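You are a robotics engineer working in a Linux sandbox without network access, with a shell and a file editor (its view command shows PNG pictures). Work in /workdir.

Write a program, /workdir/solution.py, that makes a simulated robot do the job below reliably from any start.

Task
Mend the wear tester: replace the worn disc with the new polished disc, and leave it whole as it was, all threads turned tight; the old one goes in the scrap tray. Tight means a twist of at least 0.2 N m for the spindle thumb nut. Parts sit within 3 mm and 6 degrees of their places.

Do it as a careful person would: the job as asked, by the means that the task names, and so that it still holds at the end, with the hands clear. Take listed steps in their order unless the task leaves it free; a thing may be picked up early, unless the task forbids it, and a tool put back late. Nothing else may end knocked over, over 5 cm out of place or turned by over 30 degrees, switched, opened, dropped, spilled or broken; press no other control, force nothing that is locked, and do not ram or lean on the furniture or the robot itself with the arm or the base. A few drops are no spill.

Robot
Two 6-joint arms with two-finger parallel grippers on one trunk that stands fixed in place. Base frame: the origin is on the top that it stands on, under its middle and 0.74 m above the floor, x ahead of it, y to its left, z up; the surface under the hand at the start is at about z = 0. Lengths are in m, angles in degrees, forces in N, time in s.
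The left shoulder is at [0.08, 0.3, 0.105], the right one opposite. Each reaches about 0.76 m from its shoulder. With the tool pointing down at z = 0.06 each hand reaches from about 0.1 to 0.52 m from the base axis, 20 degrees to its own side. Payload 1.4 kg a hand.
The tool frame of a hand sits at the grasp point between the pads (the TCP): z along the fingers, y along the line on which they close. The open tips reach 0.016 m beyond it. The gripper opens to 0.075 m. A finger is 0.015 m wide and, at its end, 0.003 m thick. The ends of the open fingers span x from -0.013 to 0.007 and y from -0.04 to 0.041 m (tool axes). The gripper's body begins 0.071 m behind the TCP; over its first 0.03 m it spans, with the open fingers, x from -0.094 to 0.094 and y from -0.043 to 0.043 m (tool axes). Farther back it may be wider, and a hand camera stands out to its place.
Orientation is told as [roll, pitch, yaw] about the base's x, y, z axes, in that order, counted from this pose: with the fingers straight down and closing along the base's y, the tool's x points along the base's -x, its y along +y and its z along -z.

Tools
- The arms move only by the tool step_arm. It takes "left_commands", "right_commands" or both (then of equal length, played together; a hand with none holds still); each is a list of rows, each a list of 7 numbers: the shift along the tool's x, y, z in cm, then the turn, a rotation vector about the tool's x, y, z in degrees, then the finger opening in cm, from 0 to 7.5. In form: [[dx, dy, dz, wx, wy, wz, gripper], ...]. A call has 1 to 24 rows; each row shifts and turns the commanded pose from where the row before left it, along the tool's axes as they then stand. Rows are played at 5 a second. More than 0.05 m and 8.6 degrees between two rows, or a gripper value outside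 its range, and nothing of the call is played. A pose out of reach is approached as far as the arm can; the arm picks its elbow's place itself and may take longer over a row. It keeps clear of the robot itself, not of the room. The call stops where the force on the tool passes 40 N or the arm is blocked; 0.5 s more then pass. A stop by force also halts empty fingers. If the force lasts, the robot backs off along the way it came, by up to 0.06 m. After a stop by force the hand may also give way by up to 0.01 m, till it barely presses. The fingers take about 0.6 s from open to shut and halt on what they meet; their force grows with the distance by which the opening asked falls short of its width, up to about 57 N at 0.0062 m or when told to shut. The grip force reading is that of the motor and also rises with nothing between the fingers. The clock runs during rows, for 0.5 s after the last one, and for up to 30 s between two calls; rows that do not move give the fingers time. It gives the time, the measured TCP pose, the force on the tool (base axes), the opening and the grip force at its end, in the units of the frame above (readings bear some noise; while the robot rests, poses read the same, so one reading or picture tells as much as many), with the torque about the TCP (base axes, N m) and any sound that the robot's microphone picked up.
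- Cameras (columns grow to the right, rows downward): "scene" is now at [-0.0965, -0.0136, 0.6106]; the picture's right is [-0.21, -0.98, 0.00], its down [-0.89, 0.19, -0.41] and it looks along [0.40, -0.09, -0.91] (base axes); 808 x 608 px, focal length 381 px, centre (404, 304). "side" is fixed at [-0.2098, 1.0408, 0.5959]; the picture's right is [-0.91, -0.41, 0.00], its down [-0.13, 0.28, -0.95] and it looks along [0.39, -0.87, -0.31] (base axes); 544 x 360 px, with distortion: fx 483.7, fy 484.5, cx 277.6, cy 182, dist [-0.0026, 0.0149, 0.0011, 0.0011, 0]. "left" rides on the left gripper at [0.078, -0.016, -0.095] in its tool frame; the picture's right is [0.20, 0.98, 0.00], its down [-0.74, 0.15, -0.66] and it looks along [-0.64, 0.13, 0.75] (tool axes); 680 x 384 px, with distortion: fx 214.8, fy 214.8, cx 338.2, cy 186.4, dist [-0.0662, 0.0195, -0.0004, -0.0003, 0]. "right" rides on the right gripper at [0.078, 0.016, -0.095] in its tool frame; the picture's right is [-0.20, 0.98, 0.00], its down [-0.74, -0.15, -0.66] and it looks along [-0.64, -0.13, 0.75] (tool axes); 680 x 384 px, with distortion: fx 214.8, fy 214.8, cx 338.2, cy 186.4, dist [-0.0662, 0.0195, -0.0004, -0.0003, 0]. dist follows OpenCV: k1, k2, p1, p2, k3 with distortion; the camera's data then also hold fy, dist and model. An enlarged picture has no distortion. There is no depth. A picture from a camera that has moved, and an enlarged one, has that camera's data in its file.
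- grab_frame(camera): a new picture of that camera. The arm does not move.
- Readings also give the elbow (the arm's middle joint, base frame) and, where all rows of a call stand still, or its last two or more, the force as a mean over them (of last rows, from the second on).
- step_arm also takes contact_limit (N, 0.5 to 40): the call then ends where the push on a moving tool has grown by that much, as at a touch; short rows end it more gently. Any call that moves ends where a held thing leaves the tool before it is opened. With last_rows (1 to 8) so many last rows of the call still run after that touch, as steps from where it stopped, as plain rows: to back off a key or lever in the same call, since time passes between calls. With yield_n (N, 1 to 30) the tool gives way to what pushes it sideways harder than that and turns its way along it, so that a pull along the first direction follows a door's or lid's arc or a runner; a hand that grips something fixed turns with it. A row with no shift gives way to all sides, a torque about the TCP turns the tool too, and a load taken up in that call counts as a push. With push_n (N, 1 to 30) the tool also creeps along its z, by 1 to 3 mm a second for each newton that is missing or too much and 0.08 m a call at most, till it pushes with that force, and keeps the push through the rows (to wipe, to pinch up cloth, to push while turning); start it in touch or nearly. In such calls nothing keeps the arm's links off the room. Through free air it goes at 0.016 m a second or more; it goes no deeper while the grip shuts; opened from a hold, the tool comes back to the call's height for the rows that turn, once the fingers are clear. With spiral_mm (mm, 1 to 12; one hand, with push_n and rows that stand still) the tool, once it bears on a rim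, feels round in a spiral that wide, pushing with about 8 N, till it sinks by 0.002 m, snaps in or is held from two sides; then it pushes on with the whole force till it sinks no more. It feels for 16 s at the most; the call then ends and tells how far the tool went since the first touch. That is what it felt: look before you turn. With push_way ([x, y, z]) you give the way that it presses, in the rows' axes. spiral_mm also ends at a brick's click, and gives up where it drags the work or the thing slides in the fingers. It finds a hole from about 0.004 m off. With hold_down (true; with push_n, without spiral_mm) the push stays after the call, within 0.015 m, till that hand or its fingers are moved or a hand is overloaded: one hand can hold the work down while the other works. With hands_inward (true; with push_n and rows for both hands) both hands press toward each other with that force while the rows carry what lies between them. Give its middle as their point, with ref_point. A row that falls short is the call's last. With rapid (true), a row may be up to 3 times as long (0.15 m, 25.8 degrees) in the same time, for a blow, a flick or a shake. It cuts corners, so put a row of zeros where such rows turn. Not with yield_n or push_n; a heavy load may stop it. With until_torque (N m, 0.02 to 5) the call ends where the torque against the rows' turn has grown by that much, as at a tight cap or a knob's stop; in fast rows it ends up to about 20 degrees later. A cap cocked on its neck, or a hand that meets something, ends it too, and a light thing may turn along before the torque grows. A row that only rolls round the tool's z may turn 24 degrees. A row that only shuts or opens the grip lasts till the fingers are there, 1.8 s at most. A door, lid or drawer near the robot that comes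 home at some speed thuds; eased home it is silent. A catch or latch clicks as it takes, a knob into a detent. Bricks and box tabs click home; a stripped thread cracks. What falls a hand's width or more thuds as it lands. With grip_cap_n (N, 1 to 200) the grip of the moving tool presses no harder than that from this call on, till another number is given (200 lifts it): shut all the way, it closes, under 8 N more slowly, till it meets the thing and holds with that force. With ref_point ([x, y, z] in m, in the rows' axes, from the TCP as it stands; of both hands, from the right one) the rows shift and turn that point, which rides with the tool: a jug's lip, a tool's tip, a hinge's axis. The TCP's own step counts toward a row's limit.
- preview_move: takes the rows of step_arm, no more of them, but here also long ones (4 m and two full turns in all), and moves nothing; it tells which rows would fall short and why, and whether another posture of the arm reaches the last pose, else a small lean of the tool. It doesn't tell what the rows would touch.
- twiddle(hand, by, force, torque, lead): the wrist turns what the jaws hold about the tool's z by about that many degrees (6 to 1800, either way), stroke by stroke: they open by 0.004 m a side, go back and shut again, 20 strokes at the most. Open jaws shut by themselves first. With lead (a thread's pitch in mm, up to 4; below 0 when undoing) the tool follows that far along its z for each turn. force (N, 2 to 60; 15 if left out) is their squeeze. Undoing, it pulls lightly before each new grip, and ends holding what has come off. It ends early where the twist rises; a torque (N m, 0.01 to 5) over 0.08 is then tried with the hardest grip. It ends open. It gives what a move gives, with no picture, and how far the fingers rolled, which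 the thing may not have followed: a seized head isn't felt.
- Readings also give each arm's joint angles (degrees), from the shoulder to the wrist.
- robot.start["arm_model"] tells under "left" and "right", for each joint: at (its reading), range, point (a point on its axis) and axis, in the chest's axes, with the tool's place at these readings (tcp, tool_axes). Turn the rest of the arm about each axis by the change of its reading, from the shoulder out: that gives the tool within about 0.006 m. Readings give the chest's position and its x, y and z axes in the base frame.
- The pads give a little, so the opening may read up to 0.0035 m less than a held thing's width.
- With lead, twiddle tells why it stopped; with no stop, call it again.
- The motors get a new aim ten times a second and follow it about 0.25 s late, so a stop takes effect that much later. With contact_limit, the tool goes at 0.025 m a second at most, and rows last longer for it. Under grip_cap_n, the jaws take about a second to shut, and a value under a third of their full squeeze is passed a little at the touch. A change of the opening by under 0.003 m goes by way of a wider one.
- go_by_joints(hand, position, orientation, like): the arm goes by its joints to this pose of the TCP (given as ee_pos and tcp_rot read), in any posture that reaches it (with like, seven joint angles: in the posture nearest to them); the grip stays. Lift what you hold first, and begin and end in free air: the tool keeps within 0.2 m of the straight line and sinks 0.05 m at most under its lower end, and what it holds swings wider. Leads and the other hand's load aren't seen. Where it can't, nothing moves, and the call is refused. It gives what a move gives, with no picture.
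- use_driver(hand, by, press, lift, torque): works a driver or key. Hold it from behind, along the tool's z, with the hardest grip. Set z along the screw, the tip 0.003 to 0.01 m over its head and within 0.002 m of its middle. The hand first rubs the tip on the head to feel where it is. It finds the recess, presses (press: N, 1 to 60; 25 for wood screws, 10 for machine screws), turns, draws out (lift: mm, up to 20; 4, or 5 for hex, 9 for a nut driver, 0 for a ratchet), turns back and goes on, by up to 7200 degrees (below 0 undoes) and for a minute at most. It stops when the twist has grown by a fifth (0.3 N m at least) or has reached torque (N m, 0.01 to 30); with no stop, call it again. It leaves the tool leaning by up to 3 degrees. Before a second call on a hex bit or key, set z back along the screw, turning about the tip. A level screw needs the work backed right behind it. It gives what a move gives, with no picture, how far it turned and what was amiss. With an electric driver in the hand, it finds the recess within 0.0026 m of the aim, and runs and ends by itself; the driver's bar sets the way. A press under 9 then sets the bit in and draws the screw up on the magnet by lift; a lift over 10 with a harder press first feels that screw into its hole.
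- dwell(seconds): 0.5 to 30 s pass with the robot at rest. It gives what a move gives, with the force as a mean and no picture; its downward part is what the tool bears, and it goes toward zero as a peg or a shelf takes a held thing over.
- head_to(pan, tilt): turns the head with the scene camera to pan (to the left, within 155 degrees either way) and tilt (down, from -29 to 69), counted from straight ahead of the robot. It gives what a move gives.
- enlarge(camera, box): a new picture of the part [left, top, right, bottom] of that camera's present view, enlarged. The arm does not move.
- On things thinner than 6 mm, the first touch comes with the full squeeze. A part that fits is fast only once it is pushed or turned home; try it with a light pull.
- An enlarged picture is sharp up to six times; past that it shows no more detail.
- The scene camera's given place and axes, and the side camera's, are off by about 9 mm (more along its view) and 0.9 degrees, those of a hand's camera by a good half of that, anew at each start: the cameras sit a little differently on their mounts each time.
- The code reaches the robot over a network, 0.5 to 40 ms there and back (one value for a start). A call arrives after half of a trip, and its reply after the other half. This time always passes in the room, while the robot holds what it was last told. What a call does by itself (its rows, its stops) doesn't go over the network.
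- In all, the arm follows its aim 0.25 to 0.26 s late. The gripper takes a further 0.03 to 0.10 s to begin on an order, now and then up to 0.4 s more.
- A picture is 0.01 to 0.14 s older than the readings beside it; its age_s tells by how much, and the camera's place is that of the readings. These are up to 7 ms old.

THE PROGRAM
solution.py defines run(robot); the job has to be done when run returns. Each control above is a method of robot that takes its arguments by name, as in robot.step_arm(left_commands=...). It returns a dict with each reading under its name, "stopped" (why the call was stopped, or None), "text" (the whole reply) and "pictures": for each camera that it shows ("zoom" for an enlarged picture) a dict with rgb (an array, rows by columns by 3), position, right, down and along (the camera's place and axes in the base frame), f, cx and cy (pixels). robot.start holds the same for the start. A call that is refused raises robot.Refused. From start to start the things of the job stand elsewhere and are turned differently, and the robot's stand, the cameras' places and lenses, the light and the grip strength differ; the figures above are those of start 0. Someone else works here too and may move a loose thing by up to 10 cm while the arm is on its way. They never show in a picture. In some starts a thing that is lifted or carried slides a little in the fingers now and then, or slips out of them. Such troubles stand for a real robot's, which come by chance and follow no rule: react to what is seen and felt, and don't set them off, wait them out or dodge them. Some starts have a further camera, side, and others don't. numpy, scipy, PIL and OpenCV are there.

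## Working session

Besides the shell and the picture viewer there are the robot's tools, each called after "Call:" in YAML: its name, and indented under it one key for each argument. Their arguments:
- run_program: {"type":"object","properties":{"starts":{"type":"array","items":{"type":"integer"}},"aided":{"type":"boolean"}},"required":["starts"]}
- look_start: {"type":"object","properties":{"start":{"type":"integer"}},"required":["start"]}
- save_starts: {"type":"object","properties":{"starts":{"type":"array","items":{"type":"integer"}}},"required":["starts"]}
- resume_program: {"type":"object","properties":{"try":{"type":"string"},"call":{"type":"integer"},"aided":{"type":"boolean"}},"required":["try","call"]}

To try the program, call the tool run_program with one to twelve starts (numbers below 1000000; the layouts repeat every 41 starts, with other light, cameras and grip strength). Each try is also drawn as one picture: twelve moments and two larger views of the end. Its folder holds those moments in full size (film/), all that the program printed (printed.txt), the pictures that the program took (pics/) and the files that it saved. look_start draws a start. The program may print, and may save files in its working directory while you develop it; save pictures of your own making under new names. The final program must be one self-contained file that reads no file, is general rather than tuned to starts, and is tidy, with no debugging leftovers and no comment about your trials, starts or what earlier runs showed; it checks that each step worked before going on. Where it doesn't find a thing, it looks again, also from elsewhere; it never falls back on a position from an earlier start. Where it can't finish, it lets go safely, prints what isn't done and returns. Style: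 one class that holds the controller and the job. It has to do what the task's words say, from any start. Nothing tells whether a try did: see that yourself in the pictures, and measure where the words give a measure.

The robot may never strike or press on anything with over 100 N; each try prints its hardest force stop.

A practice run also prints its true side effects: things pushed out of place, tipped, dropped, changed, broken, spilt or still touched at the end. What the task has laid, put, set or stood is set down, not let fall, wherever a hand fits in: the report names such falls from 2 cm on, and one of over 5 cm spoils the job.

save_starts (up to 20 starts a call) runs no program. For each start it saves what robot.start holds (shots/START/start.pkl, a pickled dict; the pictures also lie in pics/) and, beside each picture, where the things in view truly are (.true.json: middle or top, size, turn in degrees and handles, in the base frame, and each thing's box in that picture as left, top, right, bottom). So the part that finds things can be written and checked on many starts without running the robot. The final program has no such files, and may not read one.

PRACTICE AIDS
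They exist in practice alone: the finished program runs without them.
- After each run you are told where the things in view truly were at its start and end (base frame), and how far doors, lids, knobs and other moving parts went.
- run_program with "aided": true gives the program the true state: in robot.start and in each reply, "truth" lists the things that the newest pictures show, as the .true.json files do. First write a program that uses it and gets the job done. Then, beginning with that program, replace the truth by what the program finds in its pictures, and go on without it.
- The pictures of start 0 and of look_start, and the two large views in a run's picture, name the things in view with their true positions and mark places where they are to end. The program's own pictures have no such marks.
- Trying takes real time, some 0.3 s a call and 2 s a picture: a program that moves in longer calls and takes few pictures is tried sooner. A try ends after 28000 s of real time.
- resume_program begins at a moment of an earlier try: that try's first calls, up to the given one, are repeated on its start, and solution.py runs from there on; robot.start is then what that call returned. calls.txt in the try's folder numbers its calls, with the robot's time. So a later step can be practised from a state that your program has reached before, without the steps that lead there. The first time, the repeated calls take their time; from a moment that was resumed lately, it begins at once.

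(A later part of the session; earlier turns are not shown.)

```bash
cd /workdir/dev; cat p5_arms.py p6_table.py
```

```text
# ---------------------------------------------------------------- the arms

def arm_geometry(model, chest):
    """Link lengths and joint limits from the robot's own description of an arm."""
    points, angles = np.array(model['point']) + chest, model['at']
    tool_z = np.array(model['tool_axes'][2])
    tcp = np.array(model['tcp']) + chest
    upper, fore = points[3] - points[1], points[4] - points[3]
    drop = (points[5] - points[4]) @ tool_z
    base = points[0] * (1, 1, 0)
    return NS(base=base, foot=(base + (0, -0.085, 0.01), base + (0, 0.085, 0.01), 0.07),
              shoulder=(np.hypot(*(points[1] - points[0])[:2]), points[1][2]),
              upper=np.linalg.norm(upper), fore=np.linalg.norm(fore), drop=drop,
              wrist=np.array(model['tool_axes']) @ (points[4] + drop * tool_z - tcp) * (1, 0, 1),
              crook=angles[1] + angles[3] - np.arctan2(np.hypot(*fore[:2]), fore[2]) / DEG,
              limits=np.array(model['range'])[[1, 3, 4]], roll=model['range'][6][1])


def posture(arm, T):
    """For a tool pose: the least room to a joint's end (degrees), the wrist's roll and the joints' places."""
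    wrist = carry(T, arm.wrist)
    bearing = np.arctan2(*(wrist - arm.base)[1::-1])
    plane = turn(z=bearing / DEG)
    pitch, lean, roll = Rotation.from_matrix((inv(plane) @ T @ FINGERS_DOWN)[:3, :3]).as_euler('YXZ')
    outward = plane[:3, 0]
    shoulder = arm.base + arm.shoulder[0] * outward + arm.shoulder[1] * UP
    knuckle = wrist + arm.drop * (np.sin(pitch) * outward + np.cos(pitch) * UP)
    reach = np.linalg.norm(knuckle - shoulder)
    if not abs(arm.upper - arm.fore) + 0.02 < reach < arm.upper + arm.fore - 0.004:
        return NS(room=-90.0, roll=roll / DEG, joints=np.array([shoulder, shoulder, knuckle, wrist]))
    slope = np.arctan2((knuckle - shoulder) @ outward, (knuckle - shoulder) @ UP)
    upper = slope - np.arccos((arm.upper ** 2 + reach ** 2 - arm.fore ** 2) / (2 * arm.upper * reach))
    fore = slope + np.arccos((arm.fore ** 2 + reach ** 2 - arm.upper ** 2) / (2 * arm.fore * reach))
    angles = np.array([upper / DEG, (fore - upper) / DEG + arm.crook, 180 + (pitch - fore) / DEG - arm.crook])
    room = min(*(angles - arm.limits[:, 0]), *(arm.limits[:, 1] - angles),
               80 - abs(lean) / DEG, arm.roll - abs(roll) / DEG)
    elbow = shoulder + arm.upper * (np.sin(upper) * outward + np.cos(upper) * UP)
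    return NS(room=room, roll=roll / DEG, joints=np.array([shoulder, elbow, knuckle, wrist]))


def nominal_mount(hand):
    """The hand camera's pose in the tool frame, as built."""
    s = 1 if hand == 'right' else -1
    T = shift(0.078, 0.016 * s, -0.095)
    axes = [[-0.2048 * s, 0.9788, 0], [-0.7394, -0.1543 * s, -0.6554], [-0.6414, -0.1346 * s, 0.7553]]
    T[:3, :3] = Rotation.from_matrix(np.transpose(axes)).as_matrix()
    return T


def distance_from(arm, T):
    return np.linalg.norm(T[:3, 3] - arm.base)


def polar(arm, T):
    """A tool pose as bearing, radius and height about the arm's base, then pitch, side lean and roll."""
    x, y, z = T[:3, 3] - arm.base
    bearing = np.arctan2(y, x) / DEG
    angles = Rotation.from_matrix((turn(z=-bearing) @ T @ FINGERS_DOWN)[:3, :3]).as_euler('YXZ', degrees=True)
    return np.r_[bearing, np.hypot(x, y), z, angles]


def from_polar(arm, q):
    return (shift(*arm.base) @ turn(z=q[0]) @ shift(q[1], 0, q[2]) @ turn(y=q[3]) @ turn(x=q[4]) @ turn(z=q[5])
            @ FINGERS_DOWN)


# ---------------------------------------------------------------- the table seen from above

CELL = 4 * MM
GRID = np.stack(np.meshgrid(np.arange(-0.2, 0.8, CELL), np.arange(-0.9, 0.8, CELL), [0.0], indexing='ij'), -1)[:, :, 0]


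def cell_values(field, points):
    index = np.clip(((points[..., :2] - GRID[0, 0, :2]) / CELL).round().astype(int), 0, np.array(field.shape) - 1)
    return field[index[..., 0], index[..., 1]]


def likeness(colours, colour):
    """1 for this colour in brighter or dimmer light, toward 0 for others. A strong colour may be paled by glare."""
    def nearness(shade):
        ratio = np.log((colours + 20.0) / (shade + 20.0))
        light = ratio.mean(-1)
        tolerance = 0.085 if colour is GREEN else 0.13 + 0.15 * np.ptp(np.log(shade))
        return np.exp(-np.sum((ratio - light[..., None]) ** 2, -1) / tolerance ** 2 - (light / 0.7) ** 2)

    return np.max([nearness(np.add(colour, glare)) for glare in np.arange(0, 0.5 * np.ptp(colour), 30)], 0)


def colour_match(view, body, others):
    """How well the picture shows the body's colours, from 0 to 1: the least of its coloured solids in sight."""
    (solids, T), eye, matches = body, view.pose[:3, 3], [1.0]
    for solid in (solid for solid in solids if not np.isnan(solid.colour[0])):
        points = surface_points([solid], 4 * MM)
        points = carry(T, points + 0.3 * (points.mean(0) - points))
        pixels = project(view, points)
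        foremost = cast([([solid], T)], eye, points)[0] <= cast([body] + others, eye, points)[0]
        seen = in_picture(view, pixels) & foremost
        matches.append((likeness(sample(view.rgb, pixels)[seen], solid.colour).sum() + 0.01 * len(seen))
                       / (seen.sum() + 0.1 * len(seen)))
    return min(matches)


def mimicked(view, body, others):
    """Whether the body's edges mostly lie where the view would show those of the others anyway."""
    own, known = (visible_edges(view, bodies, [], MM) for bodies in ([body], others))
    reach = 1.5 * MM * magnification(view, body[1][None, :3, 3])
    return np.mean(cdist(own.pixels, known.pixels).min(1, initial=np.inf) < reach) > 0.55


def outline_mask(view, clouds):
    """The pixels covered by the convex hulls of these point clouds."""
    mask = np.zeros(view.size[::-1], np.uint8)
    for cloud in clouds:
        cloud = cloud[(cloud - view.pose[:3, 3]) @ view.pose[:3, 2] > 0.01]
        if len(cloud):
            pixels = np.clip(project(view, cloud), -3000, 3000).round().astype(np.int32)
            cv2.fillConvexPoly(mask, cv2.convexHull(pixels), 1)
    return mask


def in_sight(view, hidden, height):
    """For each cell of a level plane, its pixel and whether the view shows it."""
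    pixels = project(view, GRID + height * UP)
    ahead = (GRID - view.pose[:3, 3]) @ view.pose[:3, 2] > 0.05
    return pixels, ahead & in_picture(view, pixels) & (sample(hidden, pixels) == 0)


def white_balance(view, hidden):
    """The gains that give the table its own green."""
    pixels, seen = in_sight(view, hidden, 0.0)
    near = seen & (np.abs(GRID[..., 0] - 0.2) < 0.2) & (np.abs(GRID[..., 1] + 0.1) < 0.4)
    return GREEN / np.median(sample(view.rgb, pixels)[near], axis=0) if near.any() else np.ones(3)


def top_view(view, hidden, height):
    """The colours on a level plane, cell by cell, and which cells are in sight."""
    pixels, seen = in_sight(view, hidden, height)
    return sample(view.rgb, pixels) * white_balance(view, hidden), seen


def likely_places(view, hidden, thing, count):
    """Poses on the table where something of this thing's colour and outline stands free."""
    colours, seen = top_view(view, hidden, thing.height / 2)
    bare = likeness(colours, GREEN)
    inside = np.where(seen, (likeness(colours, thing.colour) + 1 - bare) / 2, 0.35).astype(np.float32)
    around = np.where(seen, bare, 0.5).astype(np.float32)
    centre, half = thing.outline.reshape(2, 2).mean(1), np.ptp(thing.outline.reshape(2, 2), axis=1) / 2
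    rim = 4 * MM + min(thing.height, 0.05) / 3
    n = int((np.linalg.norm(half) + 2 * rim + 0.02) / CELL)
    offsets = np.stack(np.meshgrid(*[np.arange(-n, n + 1) * CELL] * 2, indexing='ij'), -1)
    yaws, scores = np.arange(0, min(thing.symmetry, 180) or 1, 7.5), []
    for yaw in yaws:
        local = offsets @ turn(z=yaw)[:2, :2]
        out = (np.abs(local) - half).max(-1) if thing.symmetry else np.linalg.norm(local, axis=-1) - half[0]
        core, ring = (out < 0).astype(np.float32), ((out > rim) & (out < rim + 14 * MM)).astype(np.float32)
        freedom = np.maximum(cv2.filter2D(around, -1, ring / ring.sum()), 0)
        scores.append(cv2.filter2D(inside, -1, core / core.sum()) * freedom ** 0.7)
    score = np.max(scores, 0)
    peaks = np.argwhere((score == maximum_filter(score, 11)) & (score > max(0.3, 0.7 * score.max())))
    places = []
    for i, j in sorted(peaks, key=lambda peak: -score[tuple(peak)])[:count]:
        yaw = yaws[np.argmax([s[i, j] for s in scores])]
        places += [shift(*GRID[i, j]) @ turn(z=yaw + flip) @ shift(*-centre)
                   for flip in ((0, 180) if thing.symmetry == 360 else (0,))]
    return places


def zoom_box(view, points, most=5.0):
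    """A box of the picture's own shape around these points."""
    pixels = np.clip(project(view, points), 0, view.size)
    scale = np.clip((np.ptp(pixels, axis=0) / view.size).max(), 1 / most, 1.0)
    corner = np.clip((pixels.min(0) + pixels.max(0) - scale * view.size) / 2, 0, (1 - scale) * view.size)
    return [int(round(v)) for v in (*corner, *(corner + scale * view.size))]


def padded(points, margin):
    return np.vstack([points + sign * margin * axis for axis in np.eye(3) for sign in (-1, 1)])


def sightings(view, earlier, hidden, part, near):
    """Pixels where something of this part's size and colour shows, the likeliest first. It has to be absent
    from the earlier pictures or, with none, to differ from the table."""
    def soft(rgb):
        return np.log(cv2.GaussianBlur(rgb, (0, 0), 1.0) + 20)

    colours = view.rgb * white_balance(view, hidden)
    novelty = 1 - likeness(colours, GREEN)
    if earlier:
        changes = [soft(view.rgb) - soft(rgb) for rgb in earlier]
        novelty = np.min([np.linalg.norm(d - 0.7 * d.mean(-1, keepdims=True), axis=-1) for d in changes], 0) / 0.2
    shiny = np.isnan(part.solids[0].colour[0])
    score = np.minimum(novelty, 1) * (hidden == 0) * (0.1 + shiny + likeness(colours, part.colour))
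    length, width = magnification(view, near) * 2 * part.outline[[1, 3]]
    score = cv2.GaussianBlur(score.astype(np.float32), (0, 0), 0.3 * width)
    peaks = np.argwhere((score == maximum_filter(score, int(length))) & (score > 0.2 * score.max()))
    far = np.linalg.norm((back_project(view, peaks[:, ::-1], 0.02) - near)[:, :2], axis=1)
    return peaks[np.argsort(-score[tuple(peaks.T)] / (1 + (far / 0.25) ** 2)), ::-1].astype(float)


def round_poses(view, pixel, part, ground):
    """The poses in which a round part that shows at this pixel is borne by one of the ground bodies."""
    for way in lies(part):
        for level in LEVELS:
            centre = back_project(view, pixel, level - lowest(part.solids, way))[0]
            if bears(ground, centre, level):
                yield shift(*centre) @ way


def bridge_poses(view, pixel, hidden, ground):
    """The poses, level or sloping, in which the bridge touches the ground bodies and fills the red patch at this
    pixel. On the table, one of its ends may be hidden."""
    red = (likeness(view.rgb * white_balance(view, hidden), RED) > 0.3) & (hidden == 0)
    size = int(0.03 * magnification(view, back_project(view, pixel, 0.05))) | 1
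    patches = cv2.connectedComponents(cv2.dilate(red.astype(np.uint8), np.ones((size, size))))[1]
    patch = np.argwhere(red & (patches == patches[int(pixel[1]), int(pixel[0])]))[:, ::-1]
    if len(patch) < 30:
        return
    points = back_project(view, patch, 0.05)
    along = points @ np.linalg.eigh(np.cov(points.T))[1][:, -1]
    ends = [patch[side > np.percentile(side, 99.5) - 8 * MM].mean(0) for side in (along, -along)]
    for a, b in product(*[[back_project(view, end, height)[0] for height in (0.01, 0.05, 0.1)] for end in ends]):
        (x, y, z), length = b - a, np.linalg.norm(b - a)
        frame = shift(*(a + b) / 2) @ turn(z=np.arctan2(y, x) / DEG) @ turn(y=-np.arcsin(z / length) / DEG)
        gap = distance_to_bodies(np.linspace(a, b, 20), ground).min()
        lack = 2 * BRIDGE.outline[1] - 0.01 - length
        if -0.015 < gap < 0.025 and -0.025 < lack < (0.1 if a[2] + b[2] < 0.03 else 0.02):
            slides = (0,) if lack < 0.02 else (-lack / 2, lack / 2)
            yield from (frame @ shift(slide) @ way for slide in slides for way in lies(BRIDGE))
```

```bash
cd /workdir/dev; sed -n 1,400p p7_job.py
```

```text
# ---------------------------------------------------------------- the job

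class WearTesterRepair:
    """Strips the tester, swaps its disc and builds it up again.

    Poses are kept in the base frame as the scene camera sees it. Each hand's readings are corrected
    by what its own camera shows. A step that goes wrong raises RuntimeError and is tried again.
    """

    def __init__(self, robot):
        self.robot = robot
        self.right, self.left = self.hands = [self.make_hand(name) for name in ('right', 'left')]
        self.active = self.right
        self.pin_known, self.tight = False, True
        self.nut_rise, self.misses = 0.0, 0
        self.first_pictures = []
        self.scene_error = np.eye(4)
        self.places = {name: ('lost', np.eye(4)) for name in THINGS}
        self.places.update({name: (support, seat(name, support)) for name, support in AS_FOUND.items()})
        self.table = np.zeros(GRID.shape[:2])
        self.stray = np.ones(GRID.shape[:2])
        self.note(robot.start)
        for hand in self.hands:
            hand.aim = hand.read

    def make_hand(self, name):
        start = self.robot.start
        return NS(name=name, arm=arm_geometry(start['arm_model'][name], np.array(start['chest position'])),
                  side=1 if name == 'left' else -1, lens=start['pictures'][name], mount=nominal_mount(name),
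                  calibrated=False, offset=np.zeros(3), skew=np.eye(4), errors={}, trim=np.zeros(6),
                  opening=WIDE_OPEN, holds=None, width=0.0)

    def other(self, hand):
        return self.left if hand is self.right else self.right

    def nearest_hand(self, T):
        return min(self.hands, key=lambda hand: distance_from(hand.arm, T))

    # ------------------------------------------------------------ readings and moves

    def note(self, reply):
        for hand in self.hands:
            if hand.name + '_ee_pos' in reply:
                hand.read = shift(*reply[hand.name + '_ee_pos'])
                hand.read[:3, :3] = Rotation.from_euler('xyz', reply[hand.name + '_tcp_rot'], degrees=True).as_matrix()
                hand.read = hand.read @ FINGERS_DOWN
                hand.gap = reply[hand.name + '_finger_gap']
                hand.twist = reply[hand.name + '_ft_torque'][2]
        return reply

    def skew_at(self, hand, T):
        plane = turn(z=polar(hand.arm, T)[0])
        return plane @ hand.skew @ inv(plane)

    def pose(self, hand):
        """Where the tool truly is."""
        return at(self.skew_at(hand, hand.read) @ hand.read, hand.read[:3, 3] + hand.offset)

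    def as_read(self, hand, T):
        """What the readings say when the tool truly is at T."""
        T = at(T, T[:3, 3] - hand.offset)
        return at(inv(self.skew_at(hand, T)) @ T, T[:3, 3])

    def learn_pose(self, hand, T):
        """Notes that the tool truly is at T, and remembers the readings' error hereabouts."""
        plane = turn(z=polar(hand.arm, hand.read)[0])
        hand.offset = T[:3, 3] - hand.read[:3, 3]
        hand.skew = at(inv(plane) @ T @ inv(hand.read) @ plane, 0)
        hand.errors = {xy: error for xy, error in hand.errors.items() if np.linalg.norm(T[:2, 3] - xy) > 0.08}
        hand.errors[tuple(T[:2, 3])] = hand.offset, hand.skew

    def expect_error(self, hand, T):
        """Takes on the readings' error that was seen nearest to T."""
        if hand.errors:
            hand.offset, hand.skew = hand.errors[min(hand.errors, key=lambda xy: np.linalg.norm(T[:2, 3] - xy))]

    def play(self, hand, rows, **options):
        """Plays rows; after a stop the robot's aim is where the tool stands."""
        self.active = hand
        for first in range(0, len(rows), 24):
            reply = self.note(self.robot.step_arm(**{hand.name + '_commands': rows[first:first + 24]}, **options))
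            if reply['stopped'] or any('out of reach' in key for key in reply):
                hand.aim, hand.trim = hand.read, np.zeros(6)
                return False
        return True

    def follow(self, hand, aims, pace=8 * MM, rest=1, **options):
        """Takes the robot's aim through these poses by at most pace a row; tells whether it got to the end."""
        rows, swing = [], min(pace * 6, (20 if options.get('rapid') else 8) * DEG)
        opening = 0.0 if hand.holds else hand.opening * 100
        for aim in aims:
            d = difference(aim, hand.aim)
            count = int(max(np.linalg.norm(d[:3]) / pace, np.linalg.norm(d[3:]) / swing)) + 1
            poses = [blend(hand.aim, aim, k / count) for k in range(count + 1)]
            for A, B in zip(poses, poses[1:]):
                step = inv(A) @ B
                rows.append([*step[:3, 3] * 100, *rotvec(step) / DEG, opening])
            hand.aim = aim
        rows += [[0] * 6 + [opening]] * rest
        ended = self.play(hand, [[float(v) for v in row] for row in rows], **options)
        self.check_hold(hand)
        return ended

    def drive(self, hand, goals, pace=8 * MM, rest=1, **options):
        """Like follow, but for true poses of the tool."""
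        return self.follow(hand, [nudged(self.as_read(hand, goal), hand.trim) for goal in goals], pace, rest, **options)

    def move(self, hand, goals, pace=8 * MM, **options):
        if not self.drive(hand, goals, pace, **options):
            raise RuntimeError(f'the {hand.name} arm was stopped on its way')

    def descend(self, hand, goal, tolerance=1 * MM, tries=3, height_counts=True):
        """Comes down on the goal and takes up the joints' lag, at the last with a hop."""
        lags = []
        for attempt in range(tries):
            lags.append(np.clip(difference(hand.aim, hand.read), -MOST_LAG, MOST_LAG))
            hand.trim = lags[-1] if attempt < 2 else np.r_[(lags[1] + lags[-1])[:2] / 2, lags[1][2:]]
            self.move(hand, [raised(goal, 10 * MM)] * (attempt > 1) + [goal], 6 * MM)
            miss = difference(goal, self.pose(hand))
            if np.linalg.norm(miss * (1, 1, 0.7 if height_counts else 0.2, 0.05, 0.05, 0.05)) < tolerance:
                break
            if np.linalg.norm(miss[3:]) < 0.6 * DEG:
                goal = at(self.pose(hand), goal[:3, 3])
        return miss

    def set_fingers(self, hand, opening):
        hand.opening = min(opening, WIDE_OPEN)
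        self.follow(hand, [], rest=3)

    def grip(self, hand, name, width):
        self.set_fingers(hand, 0.0)
        hand.width = width
        if abs(hand.gap - width + 0.5 * MM) > 4 * MM:
            self.lose(name)

    def check_hold(self, hand):
        if hand.holds and hand.gap < hand.width / 2:
            name, hand.holds = hand.holds, None
            self.lose(name, 'slipped out of the fingers')

    # ------------------------------------------------------------ what is where

    def root(self, name):
        """The thing that stands on the table and bears this one (or a hand, or 'lost')."""
        support = self.places[name][0]
        return name if support == 'table' else self.root(support) if support in THINGS else support

    def where(self, name):
        support, local = self.places[name]
        if support in THINGS:
            return self.where(support) @ local
        holder = [hand for hand in self.hands if hand.name == support]
        return self.pose(holder[0]) @ local if holder else local

    def forget(self, name):
        if name == 'bridge' == self.places['pin'][0]:
            self.forget('pin')
        self.places[name] = ('lost', self.where(name))

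    def lose(self, name, how='is not where it was'):
        self.forget(name)
        raise RuntimeError(f'the {name} {how}')

    def astray(self, name):
        """Whether a thing lies about otherwise than upright on the table."""
        support, T = self.places[name]
        return support == 'table' and (tilt_of(T) > 1 or T[2, 3] > 10 * MM)

    def bodies(self, root):
        return [(THINGS[name].solids, self.where(name)) for name in self.places if self.root(name) == root]

    def standing(self, but=None):
        """All bodies on the table, but those of one root."""
        return [body for name, (support, _) in self.places.items() if support == 'table' and name != but
                for body in self.bodies(name)]

    def ground(self, name):
        """All that a loose thing can lie on."""
        return self.standing(name) + [TABLE]

    def assign(self, name, support, local):
        self.places[name] = (support, local)
        if name == 'bridge' and self.places['pin'][0] == 'bridge':
            drop = PIN_DROP.get(support, PIN_DROP['hand'])
            self.places['pin'] = ('bridge', shift(BUSH, 0, -drop) @ turn(z=yaw_of(self.places['pin'][1])))

    @contextmanager
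    def supposing(self, name, support, local):
        """For the time being, takes a part to be there."""
        last = self.places[name]
        self.assign(name, support, local)
        try:
            yield
        finally:
            self.assign(name, *last)

    def extent(self, name):
        """How far a part, with what it bears and what goes through it, reaches below and above its foot."""
        bodies = [(THINGS[name].solids, np.eye(4))]
        bodies += [(THINGS[other].solids, local) for other, (support, local) in self.places.items() if support == name]
        heights = corners_of(bodies)[:, 2]
        return max(-heights.min(), 0.0), max(heights.max(), engagement(name, self.places[name][0]))

    def gripper(self, hand):
        return finger_solids(hand.gap) + GRIPPER_BODY, self.pose(hand)

    def links(self, hand, read):
        """The arm as segments with their radii."""
        joints = [hand.arm.base, *posture(hand.arm, read).joints]
        return list(zip(joints, joints[1:], (0.05, 0.055, 0.05, 0.045)))

    # ------------------------------------------------------------ looking

    def picture(self, camera, box=None):
        if box is None:
            return self.robot.grab_frame(camera=camera)['pictures'][camera]
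        return self.robot.enlarge(camera=camera, box=box)['pictures']['zoom']

    def scene_view(self, box=None):
        view = make_view(self.picture('scene', box))
        view.pose = self.scene_error @ view.pose
        return view

    def hand_view(self, hand, points=None):
        """A picture by the hand's camera, enlarged on these points."""
        lens = make_view(hand.lens, self.pose(hand) @ hand.mount)
        return make_view(self.picture(hand.name, None if points is None else zoom_box(lens, points)), lens.pose)

    def fit(self, view, bodies, others, pivot, sigma, search, spacing, enough=0.0):
        return fit_shapes(view, bodies, others, pivot, np.array(sigma), search, spacing, enough)

    def calibrate(self, hand):
        """Finds how the camera sits on the hand from the outline of the open fingers."""
        fingers = self.gripper(hand)
        outline = np.vstack([line for solid in fingers[0] for line in solid.lines])
        view = self.hand_view(hand, padded(carry(fingers[1], outline), 8 * MM))
        found = self.fit(view, [(fingers[0] + BACKDROP, fingers[1])], [], fingers[1], [0.004] * 3 + [0.006] * 3,
                         0.012, 1.5 * MM, GOOD_FIT)
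        hand.calibrated = found.share > 0.68
        if hand.calibrated:
            hand.mount = inv(fingers[1]) @ inv(found.motion) @ fingers[1] @ hand.mount

    def introduce(self, hand):
        """Before a hand's first work: ties its readings to the scene by a look at the tester from afar."""
        if hand.errors:
            return
        bearing = polar(hand.arm, self.where('tester'))[0]
        if not hand.calibrated:
            self.set_fingers(hand, WIDE_OPEN)
            self.calibrate(hand)
        for aside in (0, -25, 25):
            if not hand.calibrated:
                self.look_out(hand, bearing + aside)
                self.calibrate(hand)
        if not hand.calibrated:
            raise RuntimeError(f'the {hand.name} camera does not show its fingers')
        self.look_out(hand, bearing)
        if not any(self.look_at(hand, 'tester', search) for search in (0.03, 0.06, 0.1)):
            self.lose('tester')

    def hidden(self, view, bodies, margin=12 * MM):
        """Pixels of a view that the robot or these bodies cover."""
        clouds = [padded(carry(T, solid.corners), margin) for solids, T in bodies for solid in solids]
        clouds += [padded(np.array([POLE[0], POLE[1] / 2]), POLE[2])]
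        for hand in self.hands:
            solids, T = self.gripper(hand)
            clouds += [padded(carry(T, solid.corners), 5 * MM) for solid in solids]
            if np.linalg.norm(view.pose[:3, 3] - T[:3, 3]) > 0.15:
                clouds += [padded(np.array([a, b]), 1.2 * radius) for a, b, radius in self.links(hand, hand.read)]
                clouds += [corners_of([(CAMERA_BODY, T)] + self.bodies(hand.name))]
        return outline_mask(view, clouds)

    def survey(self):
        """Notes where the table is bare and where things other than the job's stand; gives the picture."""
        view = self.scene_view()
        colours, seen = top_view(view, self.hidden(view, self.standing()), 0.0)
        bare = cv2.medianBlur(likeness(colours, GREEN).astype(np.float32), 3) > 0.3
        self.table[seen] = np.where(bare, 1, -1)[seen]
        self.map_strays()
        self.overview = NS(**{**vars(view), 'rgb': None})
        return view.rgb

    def map_strays(self):
        stray = cv2.morphologyEx((self.table < 0).astype(np.uint8), cv2.MORPH_OPEN, np.ones((5, 5))) > 0
        self.stray = (distance_transform_edt(~stray) - distance_transform_edt(stray)) * CELL

    def enter(self, name, T):
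        """Notes a thing that was found; the table that it hides no longer counts as taken by a stray."""
        self.assign(name, 'table', T)
        if name == 'bridge' and self.astray(name) and self.places['pin'][0] == 'table':
            self.forget('pin')  # it may still be in the bush
        covered = outline_mask(self.overview, [padded(corners_of(self.bodies(name)), 12 * MM)])
        self.table[(sample(covered, project(self.overview, GRID)) > 0) & (self.table < 0)] = 0
        self.map_strays()

    def view_by(self, hand, points=None):
        """A picture by a hand's camera, or the scene's if there is no hand, enlarged on these points."""
        if hand:
            return self.hand_view(hand, points)
        return self.scene_view(None if points is None else zoom_box(self.overview, points))

    def spot(self, name, hand=None):
        """Looks for a thing that stands upright anywhere on the table."""
        wide, others = self.view_by(hand), self.obstacles(None)
        hidden = self.hidden(wide, self.standing() + [(ARM_FOOT, shift(*each.arm.base)) for each in self.hands])
        with self.supposing(name, 'table', np.eye(4)):
            shape = self.bodies(name)

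        def fit_at(view, T, sigma, search, enough=0.0):
            bodies = [(solids, T @ local) for solids, local in shape]
            found = self.fit(view, bodies + [TABLE], others, T, sigma, search, 2.5 * MM, enough)
            return found, found.motion @ T

        guesses = [fit_at(wide, T, [0.02, 0.02, 0.008, 0.01, 0.01, 0.12], 0.02)
                   for T in likely_places(wide, hidden, THINGS[name], 4)]
        guesses = [(found.merit, T) for found, T in guesses if abs(found.d[2]) < 0.035 and self.within_reach(T)]
        if not guesses:
            return False
        T = max(guesses, key=lambda guess: guess[0])[1]
        view = self.view_by(hand, padded(carry(T, corners_of(shape)), 0.025))
        found, T = fit_at(view, T, [0.01] * 3 + [0.02, 0.02, 0.05], 0.01, GOOD_FIT)
        if found.share < 0.55 or found.count < 25:
            return False
        if name == 'tester':
            self.right.errors, self.left.errors = {}, {}
        if name == 'tester' and not hand:
            self.scene_error = upright(T, 0) @ inv(T) @ self.scene_error
        else:
            T = at(T, back_project(view, project(view, T[:3, 3]), 0.0)[0])
        self.enter(name, upright(T, 0))
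        return True

    def identify(self, name, view, guesses, sigma, search, pivot=None, least=0.45):
        """A part's pose by the best fit from these guesses that finds the least share of its edges, or None.
        A round part is rather taken to rest on a face."""
        part, best = THINGS[name], (0.0, None)
        others = [body for body in self.obstacles(None) if body[0] is not part.solids] + [TABLE]
        for T in guesses:
            slack = 3 if pivot is None and (part is BRIDGE or nearest_rest(part, T) is None) else 1
            found = self.fit(view, [(part.solids, T)], others, shift(*middle(part, T)) if pivot is None else pivot,
                             np.multiply(sigma, (1, 1, 1, slack, slack, 1)), search, part.spacing)
            T = found.motion @ T
            if found.share > least and found.count > 20:
                match = colour_match(view, (part.solids, T), others)
                askew = part is not BRIDGE and nearest_rest(part, T) is None
                score = found.evidence * (0.05 + min(match, 0.3)) * (0.8 if askew else 1.0)
                if score > best[0] and (name != 'pin' or pivot is not None or match > 0.3):
                    best = score, T
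        return best[1]

    def within_reach(self, T):
        return T[0, 3] > -0.12 and distance_from(self.nearest_hand(T).arm, T) < 0.6

    def may_lie_at(self, T):
        """Whether a place is within reach and not within a large stray, which may bear pictures of the parts."""
        near = np.linalg.norm(GRID[..., :2] - T[:2, 3], axis=-1) < 0.05
        return self.within_reach(T) and self.stray[near].min(initial=0) > -0.05

    def search(self, name, hand=None):
        """Looks for a part that may lie anyhow and anywhere, and makes sure of it from close by."""
        part, wide, last, ground = THINGS[name], self.view_by(hand), self.places[name], self.ground(name)
        alike = ['tray'] if part is BRIDGE else THINGS if hand and name.endswith('disc') else AS_FOUND
        hidden = self.hidden(wide, [(THINGS[other].solids, self.where(other)) for other in alike
                                    if self.root(other) in THINGS], (15 if part is BRIDGE else 2) * MM)
        sigma = [0.008, 0.008, 0.015 if part is BRIDGE else 0.002, 0.05, 0.05, 0.25]
        candidates = (list(bridge_poses(wide, pixel, hidden, ground) if part is BRIDGE
                           else round_poses(wide, pixel, part, ground))
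                      for pixel in sightings(wide, [] if hand else self.first_pictures, hidden, part, last[1][:3, 3]))
        for guesses in islice((guesses for guesses in candidates if guesses and self.may_lie_at(guesses[0])), 4):
            view = self.view_by(hand, padded(corners_of([(part.solids, T) for T in guesses]), 0.025))
            T = self.identify(name, view, guesses, sigma, 0.014, least=0.5 if name == 'pin' else 0.6)
            if T is not None:
                with self.supposing(name, 'table', settled(part, T, ground)):
                    T = self.examine(name)
                if T is not None:
                    self.enter(name, T)
                    return True
                if hand:
                    break
        return False

    def look_over(self, name):
        """Brings the camera of a hand close over a part, where little hides it; gives that hand."""
        part, T = THINGS[name], self.where(name)
        hand = self.right if np.all(polar(self.right.arm, T)[:2] < (75, 0.5)) else self.nearest_hand(T)
        self.make_way(hand)
        hand.opening = WIDE_OPEN
        bearing, radius, height = polar(hand.arm, shift(*middle(part, T)))[:3] + (0, 0, 0.05 * (part is BRIDGE))
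        points, cloud, posts = carry(T, surface_points(part.solids, 8 * MM)), self.cloud(hand), []
        for roll, rise, inward in product((0, -50, 50, -100, 100), (0.07, 0.09, 0.11, 0.14, 0.18), (0, 0.04, 0.08)):
            post = from_polar(hand.arm, [bearing, max(radius - inward, 0.17), height + rise, 0, 0, roll])
            post = self.reachable(hand, post)
            known, stray, ease = self.clearance(hand, post, cloud, self.obstacles(hand))
            camera, screens = make_view(hand.lens, post @ hand.mount), [(finger_solids(WIDE_OPEN), post)]
            seen = np.mean((cast(self.obstacles(hand, name) + screens, camera.pose[:3, 3], points)[0] > 1)
                           & in_picture(camera, project(camera, points), 70))
            merit = 5 * seen - (rise + inward / 2) / 0.05 - abs(roll) / 100 - 30 * (self.room(hand, post) < 3)
            posts.append((merit + min(known, 0.02) / 0.002 + min(stray, 0.01) / 0.02 + ease, post))
```

```bash
cd /workdir/dev; sed -n 400,760p p7_job.py
```

```text
            posts.append((merit + min(known, 0.02) / 0.002 + min(stray, 0.01) / 0.02 + ease, post))
        self.hover(hand, max(posts, key=lambda post: post[0])[1])
        return hand

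    def examine(self, name):
        """Takes a close look at a loose part; gives the pose in which it lies, or None if it isn't there."""
        part, hand, ground = THINGS[name], self.look_over(name), self.ground(name)
        self.look_beside(hand, name, WIDE)
        guesses = rivals(part, self.where(name))
        view = self.hand_view(hand, padded(corners_of([(part.solids, T) for T in guesses]), 0.02))
        sigma = [0.01, 0.01, 0.015 if part is BRIDGE else 0.004, 0.05, 0.05, 0.25]
        seen = self.identify(name, view, guesses, sigma, 0.022)
        if seen is not None and part is BRIDGE:  # its ends are much alike, so it is tried the other way round again
            seen = self.identify(name, view, rivals(part, seen), sigma, 0.022)
        if seen is None or mimicked(view, (part.solids, seen), ground):
            return None
        gap = distance_to_bodies(carry(seen, surface_points(part.solids, 0.01)), ground).min()
        if gap > 0.03 or lowest(part.solids, seen) < -0.03:
            return None
        T = settled(part, seen, ground)
        self.learn_pose(hand, raised(self.pose(hand), (middle(part, T) - middle(part, seen))[2]))
        return T

    def spot_on_seat(self, name):
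        """Looks by a hand's camera whether a lost part sits on one of its vacant seats, or is perched above it."""
        taken = [(support, SEATS.get((other, support))) for other, (support, _) in self.places.items()]
        for (part, support), place in SEATS.items():
            if part != name or self.root(support) not in THINGS or (support, place) in taken:
                continue
            home, free = seat(name, support), engagement(name, support)
            with self.supposing(name, support, raised(home, free * (name != 'pin'))):
                hand = self.look_over(name)
            if not self.look_at(hand, support, WIDE, [(THINGS[name].solids, self.where(support) @ home)]):
                continue
            rises = np.arange(-8 * MM, free, 2 * MM) if name == 'pin' else [self.nut_rise * (name == 'nut'), free]
            if self.sits(hand, name, support, [raised(home, rise) for rise in rises]):
                return True
        return False

    def find(self, name):
        """Looks for a thing; where it doesn't show, with the arms elsewhere and by the right hand's camera."""
        if name in AS_FOUND:
            self.free_hands()
            if self.spot_on_seat(name):
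                return
        look = self.search if name in AS_FOUND else self.spot
        if look(name):
            return
        self.stand_aside(self.left)
        if self.root('tester') in THINGS:
            self.introduce(self.right)
        for bearing, roll in LOOKOUTS:
            self.look_out(self.right, bearing, roll)
            if look(name) or look(name, self.right):
                return
        if name == 'stand' == self.places['new disc'][0]:
            self.lose('new disc')
        raise LookupError(f'the {name} is nowhere to be seen')

    def look_out(self, hand, bearing, roll=0):
        self.hover(hand, from_polar(hand.arm, [bearing, 0.2, 0.21, -20, 0, roll]))

    def look_beside(self, hand, name, search):
        """For a part that lies loose on the tester: corrects the hand's pose by the tester."""
        if self.places[name][0] == 'table' and middle(THINGS[name], self.where(name))[2] > 0.035:
            self.look_at(hand, 'tester', search)

    def look_at(self, hand, name, search=NARROW, cover=()):
        """Corrects the hand's pose, and the place of a thing on the table, by the hand's camera; tells whether
        the thing was seen. It may be off by search, and hidden in part by the bodies of cover."""
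        self.look_beside(hand, name, search)
        root = self.root(name)
        bodies, T, thing = self.bodies(root), self.where(root), THINGS[root]
        view = self.hand_view(hand, padded(corners_of(bodies), search + 0.002))
        others = self.standing(root) + [self.gripper(hand), *self.bodies(hand.name), *cover]
        pivot = at(turn(z=yaw_of(T)), middle(thing, T) + thing.height / 2 * UP)

        def within(search):
            sigma = [0.01, 0.01, 0.004, 0.02, 0.02, 0.06] if root in AS_FOUND else [search / 3] * 3 + [0.05] * 3
            if search == NARROW:
                sigma = [0.003, 0.003, 0.002, 0.012, 0.012, 0.02]
            if self.astray(root):
                sigma[3:] = 0.05, 0.05, 0.08
            enough = 0.9 if root == 'bridge' else GOOD_FIT  # its long edges also fit when it is shifted along them
            return self.fit(view, bodies + [TABLE], others, pivot, sigma, search, thing.spacing,
                            enough * (search > NARROW))

        found = within(search)
        if search == NARROW and found.share < 0.6:
            found = max(found, within(WIDE), key=lambda fit: fit.share + 0.1 * (fit is found))
        if found.share < (0.5 if search == NARROW else 0.54) or found.count < 25:
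            return False
        seen = found.motion @ T
        if root != 'tester':
            T = settled(thing, seen, self.ground(root)) if self.astray(root) else upright(seen, T[2, 3])
        elif hand.errors and exceeds(upright(seen, 0), T, MOST_JUMP):
            self.lose('tester')
        pose = T @ inv(seen) @ self.pose(hand)
        if exceeds(pose, hand.read, MOST_ERROR):
            return False
        self.places[root] = ('table', T)
        self.learn_pose(hand, pose)
        return True

    def sits(self, hand, name, support, seats):
        """Whether the hand's camera sees a part at one of these places on a support; notes at which. Of the pin it
        also notes how it leans in its bush."""
        part, base, pivot = THINGS[name], self.where(support), None
        guesses = [base @ local for local in seats]
        sigma, search = [0.0007, 0.0007, 0.001, 0.01, 0.01, 0.005], 0.0
        if support == 'tray':
            sigma, search = [0.015, 0.015, 0.002, 0.02, 0.02, 0.01], 0.03
        if name == 'pin':
            sigma = [0.002] * 3 + [0.08, 0.08, 0.2] if self.astray(support) else [0.0002] * 3 + [0.02, 0.02, 0.2]
            search, pivot = 0.005, base @ shift(BUSH, 0, 12 * MM)
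        view = self.hand_view(hand, padded(corners_of([(part.solids, T) for T in guesses]), search + 0.006))
        seen = self.identify(name, view, guesses, sigma, search, pivot)
        if seen is None:
            return False
        seen = inv(base) @ seen
        local = min(seats, key=lambda local: abs(local[2, 3] - seen[2, 3]))
        if search == 0 and (abs(local[2, 3] - seen[2, 3]) > 5 * MM or tilt_of(seen) > 5):
            return False
        self.assign(name, support, seen if name == 'pin' else local)
        self.pin_known = name == 'pin'
        return True

    def check_seat(self, hand, name):
        """Makes sure that a part sits where it was put."""
        support, local = self.places[name]
        if not self.sits(hand, name, support, [local]):
            self.lose(name)
        if name == 'bridge' and self.places['pin'][0] == 'bridge':
            self.check_seat(hand, 'pin')

    def look_at_load(self, hand):
        """Corrects how the held part sits in the fingers."""
        name = hand.holds
        T = self.where(name)
        bodies = [(THINGS[name].solids, T)]
        others = [body for body in self.bodies(hand.name) if body[0] is not THINGS[name].solids]
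        view = self.hand_view(hand, padded(corners_of(bodies), 0.008))
        pivot = self.pose(hand)
        found = self.fit(view, bodies, others + self.standing() + [self.gripper(hand), TABLE], pivot,
                         [0.002, 0.0007, 0.002, 0.01, 0.04, 0.01], 0.005, 1.2 * MM)
        if found.share > 0.45 and found.count > 20:
            self.places[name] = (hand.name, inv(pivot) @ found.motion @ T)

    # ------------------------------------------------------------ planning

    def room(self, hand, T):
        return posture(hand.arm, self.as_read(hand, T)).room

    def reachable(self, hand, T, room=3.5, most=45):
        """T, leaning outward (by most degrees at most) and then less to the side, so that it is within reach."""
        q = polar(hand.arm, T)
        choices = (from_polar(hand.arm, q - (0, 0, 0, lean, ease * q[4], 0))
                   for ease in (0, 0.3, 0.6, 1) for lean in np.arange(0, most, 1.5))
        return next((choice for choice in choices if self.room(hand, choice) > room), T)

    def cloud(self, hand):
        """Points all over the hand and its load, in the tool frame."""
        return np.vstack([hand_cloud(round(hand.gap if hand.holds else max(hand.gap, hand.opening), 2))]
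                         + [carry(inv(self.pose(hand)) @ T, surface_points(solids, 0.012))
                            for solids, T in self.bodies(hand.name)])

    def clearance(self, hand, T, cloud, bodies):
        """For a cloud on the tool at T: its and the forearm's distance to known things, its distance to strays,
        and its ease, which falls below zero as it nears the arm's own base or the other's foot."""
        points, own = carry(T, cloud), self.links(hand, self.as_read(hand, T))
        other = self.other(hand)
        forearm = np.linspace(*own[2][:2], 6) + hand.offset
        both = np.vstack([forearm, points])
        distances = [distance_to_segment(both, a, b) - radius - 0.025 for a, b, radius in self.links(other, other.read)]
        distances += [distance_to_segment(both, *POLE[:2]) - POLE[2], distance_to_bodies(both, bodies), both[:, 2]]
        nearest = np.min(distances, 0)
        inner = min(distance_to_segment(points, a, b).min() - radius for a, b, radius in own[:2] + [hand.arm.foot])
        foot = distance_to_segment(points - hand.offset, *other.arm.foot[:2]).min() - other.arm.foot[2]
        return (min(nearest[:6].min() - own[2][2], nearest[6:].min()), cell_values(self.stray, points).min(),
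                -(min(inner - 0.025, foot, 0) / 0.013) ** 2)

    def obstacles(self, hand, but=None):
        bodies = [(THINGS[name].solids, self.where(name)) for name in self.places
                  if but not in (name, self.places[name][0]) and self.root(name) in THINGS]
        return bodies + [self.gripper(other) for other in self.hands if other is not hand]

    def best_stance(self, hand, name, place, grip, spins, rise):
        """The best of the turns about a part's axis for the tool to work there and rise: (merit, tool pose)."""
        cloud = hand_cloud(min(THINGS[name].width + 2 * FINGER_ROOM, WIDE_OPEN))
        cloud, bodies = cloud[cloud[:, 2] < -12 * MM], self.obstacles(hand, name)
        best = (-np.inf, None)
        for spin in spins:
            T = place @ turn(z=spin) @ grip
            room = min(self.room(hand, T), self.room(hand, raised(T, rise)))
            merit = 0.3 * min(room, 12) - (polar(hand.arm, T)[5] / 80) ** 2
            if merit + 5 > best[0]:
                known, stray, ease = self.clearance(hand, T, cloud, bodies)
                merit += min(known, 0.02) / 0.005 + min(stray, 0.02) / 0.02 + ease - 20 * (room < 1 or known < 3 * MM)
                best = max(best, (merit, T), key=lambda stance: stance[0])
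        return best

    def stance_on(self, hand, name, target, grip):
        place = self.where(target) @ seat(name, target)
        if target == 'tray':  # where the tray stands by an arm's foot, its far side is used
            away = (place[:3, 3] - self.nearest_hand(place).arm.base) * (1, 1, 0)
            place = shift(*unit(away) * np.clip(0.17 - np.linalg.norm(away), 0, 12 * MM)) @ place
        return self.best_stance(hand, name, place, grip, [0] if name == 'bridge' else range(0, 360, 10),
                                engagement(name, target) + 0.008)

    def plan_grasp(self, name, target, hands):
        """The hand, and the tool's pose on a part, that suit both where it stands and where it is to go."""
        part, support, place, plans = THINGS[name], self.places[name][0], self.where(name), []
        tips = part.tips if support in THINGS else max(part.tips, 0.8 * MM)
        for hand, (rank, lean), flip in product(hands, enumerate(part.leans), (0, 180) if part is BRIDGE else (0,)):
            grip = grip_on(part, lean, tips)
            if part is BRIDGE:  # the pin has to rise between the gripper's body and its camera
                grip = shift(BUSH) @ turn(z=flip) @ shift(0.02 + 0.09 * np.tan(lean * DEG)) @ grip
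            merit, T = self.best_stance(hand, name, place, grip, range(0, 360, part.symmetry or 10),
                                        engagement(name, support) + 0.008)
            if target != 'table':
                merit = min(merit, self.stance_on(hand, name, target, grip)[0])
            plans.append(NS(merit=merit - 0.15 * rank + 2 * (hand is hands[0]), hand=hand, grasp=inv(place) @ T,
                            width=part.width, way=place[:3, 2], swing=np.eye(4), out=UP))
        return max(plans, key=lambda plan: plan.merit)

    def plan_rescue(self, name):
        """A grasp on a part that lies awkwardly; best one by which it can be stood upright."""
        part, T = THINGS[name], self.where(name)
        in_bush, best = self.places[name][0] == 'bridge', NS(merit=-np.inf)
        # Raised about its tip, a pin that lies in its bush rolls the bridge over and comes out of it.
        swing = at(tipped(part, T, 30), T[:3, 3]) @ inv(T) if in_bush else np.eye(4)
        own = carry(T, surface_points(part.solids, 8 * MM))
        for hand, (tool, width) in product(self.hands, grips_around(part, T)):
            way = -tool[:3, 2]
            out = (swing @ T)[:3, 2] if in_bush else way
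            path = [shift(*back * way) @ tool for back in (0, 0.02, 0.04, 0.06)]
            path += [shift(*back * out) @ swing @ tool for back in (0, 0.06) if in_bush]
            room = min(self.room(hand, pose) for pose in path)
            down = room > 1 and resting_grip(part, inv(tool) @ T)
            if not down:
                continue
            awkward = tilt_of(inv(T) @ tool @ FINGERS_DOWN) / 5 if name == 'pin' else down.rest / 18
            merit = (0.3 * min(room, 10) - 2 * (hand is self.left) - abs(down.tilt - down.rest) / 10 - awkward
                     - (polar(hand.arm, tool)[5] / 100) ** 2 + way[2]
                     - np.linalg.norm(tool[:3, 3] - middle(part, T)) / 0.03)
            if merit + 7 < best.merit:
                continue
            bodies, cloud = self.obstacles(hand, name), hand_cloud(min(width + 2 * FINGER_ROOM, WIDE_OPEN))
            scrape = min(distance_to_bodies(own + out * back, bodies).min() for back in (0.01, 0.02, 0.04))
            bodies += self.bodies(name)[1:]
            known, stray, ease = np.min([self.clearance(hand, raised(pose, 4 * MM), cloud, bodies) for pose in path], 0)
            merit += (min(known, 4 * MM) + min(scrape, 0) * (not in_bush)) / MM - 10 * (known < MM)
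            merit += min(stray, 0.02) / 0.007 + ease
            if merit > best.merit:
                best = NS(merit=merit, hand=hand, grasp=inv(T) @ tool, width=width, way=way, swing=swing, out=out)
        return best

    def plan(self, name, target):
        """How to take a part for its way to the target or, where that can't be, for setting it down more handily."""
        if name == 'pin' or (tilt_of(self.where(name)) > 45 if name == 'bridge' else self.astray(name)):
            return self.plan_rescue(name)
        plan = self.plan_grasp(name, target, [self.left, self.right] if target == 'tray' else [self.right])
        if plan.merit < -5 and self.places[name][0] == 'table':
            plan = self.plan_grasp(name, 'table', self.hands) if name == 'bridge' else plan
            plan = self.plan_rescue(name) if plan.merit < -5 else plan
            plan.merit -= 10
        return plan

    def parking(self, hand, name, down):
        """A tool pose that sets the held part down on bare table, clear of everything and handy for taking it again."""
        part, held = THINGS[name], self.places[name]
        home = self.where('tray' if AS_LEFT[name] == 'tray' else 'tester')
        taker = self.nearest_hand(home) if AS_LEFT[name] == 'tray' else self.right
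        under = distance_to_bodies((GRID + 0.003 * UP).reshape(-1, 3), self.standing()).reshape(self.table.shape)
        free = distance_transform_edt((self.table > 0) & (under > 0.005)) * CELL
        grip = turn(z=-yaw_of(down.tool @ FINGERS_DOWN)) @ down.tool
        lying = settled(part, tipped(part, grip @ held[1], down.rest), [TABLE])
        shape = carry(lying, surface_points(part.solids, 0.01))
        usual = hand is taker and down.tilt == 0 and tilt_of(grip) > 152 and part is not BRIDGE
        stances = []
        for roll in (0, -30, 30) if usual else range(-150, 181, 30):
            spots = []
            for bearing, radius in product(np.arange(-110, 111, 5), np.arange(0.19, 0.39, 0.015)):
                place = shift(*taker.arm.base) @ turn(z=bearing) @ shift(radius) @ turn(z=roll)
                margin = cell_values(free, carry(place, shape)).min()
                far = np.linalg.norm(place[:2, 3] - home[:2, 3])
                if margin > 0.012 and distance_from(hand.arm, place) < 0.5:
                    spots.append((min(margin, 0.055) / 0.012 - far / 0.25 - abs(radius - 0.27) / 0.15, place))
            tried = [(merit + self.best_stance(hand, name, raised(place, 5 * MM), grip, [0], 0.03)[0], place)
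                     for merit, place in sorted(spots, key=lambda spot: -spot[0])[:40]]
            if tried:
                merit, place = max(tried, key=lambda stance: stance[0])
                if down.rest or part is BRIDGE or hand is not taker:
                    with self.supposing(name, 'table', place @ lying):
                        merit += 2 * max(self.plan(name, AS_LEFT[name]).merit, -15)
                stances.append((merit, place @ grip))
        if not stances:
            raise RuntimeError(f'there is no free place for the {name}')
        return max(stances, key=lambda stance: stance[0])[1]

    def travel(self, hand, goal):
        """Goes to a pose in free air by the lowest and shortest way that is clear and within reach. Only near
        its ends may the way be as tight as they are."""
        cloud, bodies, ends = self.cloud(hand), self.obstacles(hand), [self.pose(hand), goal]

        def margins(poses):
            return np.array([(*self.clearance(hand, T, cloud, bodies), self.room(hand, T)) for T in poses])

        tight, (start, end) = margins(ends), [polar(hand.arm, T) for T in ends]
        (_, far, top), best = np.maximum(start, end)[:3], (-np.inf, None)
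        for inward, lift in product(np.arange(0, max(far - 0.13, 0.01), 0.05), LIFTS):
            cost = (abs(lift) + inward) / 0.1
            if -cost < best[0]:
                continue
            corners = np.array([start] * 3 + [end] * 3)
            corners[1:5, 2] = min(top + lift, max(top, 0.25))
            corners[2:4, 1] = np.minimum(corners[2:4, 1], max(far - inward, 0.18))
            path = [self.reachable(hand, from_polar(hand.arm, q)) for a, b in zip(corners, corners[1:])
                    for q in np.linspace(a, b, int(np.ceil(np.linalg.norm((b - a) / WAYPOINT))) + 1)[1:]] or [goal]
            away = np.array([[np.linalg.norm((T - E)[:2, 3]) for E in ends] for T in path])
            wanted = np.minimum((tight + away[..., None] * (0.4, 0.2, 0, 0)).min(1), (0.03, 0.015, 0, 3))
            gaps = margins(path)
            cost += np.sum(np.maximum(wanted - gaps, 0).max(0) / (2 * MM, 8 * MM, 1, 0.5))
            cost += np.sum(np.maximum((0.02, 0) - gaps[:, :2], 0) / (0.015, 0.05))
            best = max(best, (-cost, path), key=lambda way: way[0])
        hand.trim = np.zeros(6)
        self.move(hand, best[1], 0.03)

    # ------------------------------------------------------------ handling parts

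    def hover(self, hand, goal):
        self.expect_error(hand, goal)
        self.travel(hand, self.reachable(hand, goal))

    def hover_over(self, hand, name, goal):
        """Brings the tool to a pose over a thing and makes sure that the thing is there."""
        self.hover(hand, goal)
        if not self.look_at(hand, name, WIDE):
            self.lose(self.root(name))

    def approach(self, name, plan):
        """Brings the open fingers to just short of a part."""
        hand = plan.hand

        def goal(back):
            return shift(*plan.way * back) @ self.where(name) @ plan.grasp

        tips = carry(goal(0), FINGERTIP)
        above = ((corners_of([(THINGS[name].solids, self.where(name))]) - tips) @ plan.way).max()
        top = above + self.extent(name)[1] - THINGS[name].height
        threaded = (name, self.places[name][0]) == ('nut', 'tester')
        hand.opening = NUT_OPENING if threaded else min(plan.width + 2 * FINGER_ROOM, WIDE_OPEN)
        self.hover_over(hand, name, goal(top + 0.025))
        self.descend(hand, self.reachable(hand, goal(min(above + 0.006, 0.022))), tries=1)

    def pick(self, name, plan):
        hand, support = plan.hand, self.places[name][0]
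        threaded = (name, support) == ('nut', 'tester')
        self.approach(name, plan)
        free = not threaded or self.nut_rise >= THREAD
        if free:
```

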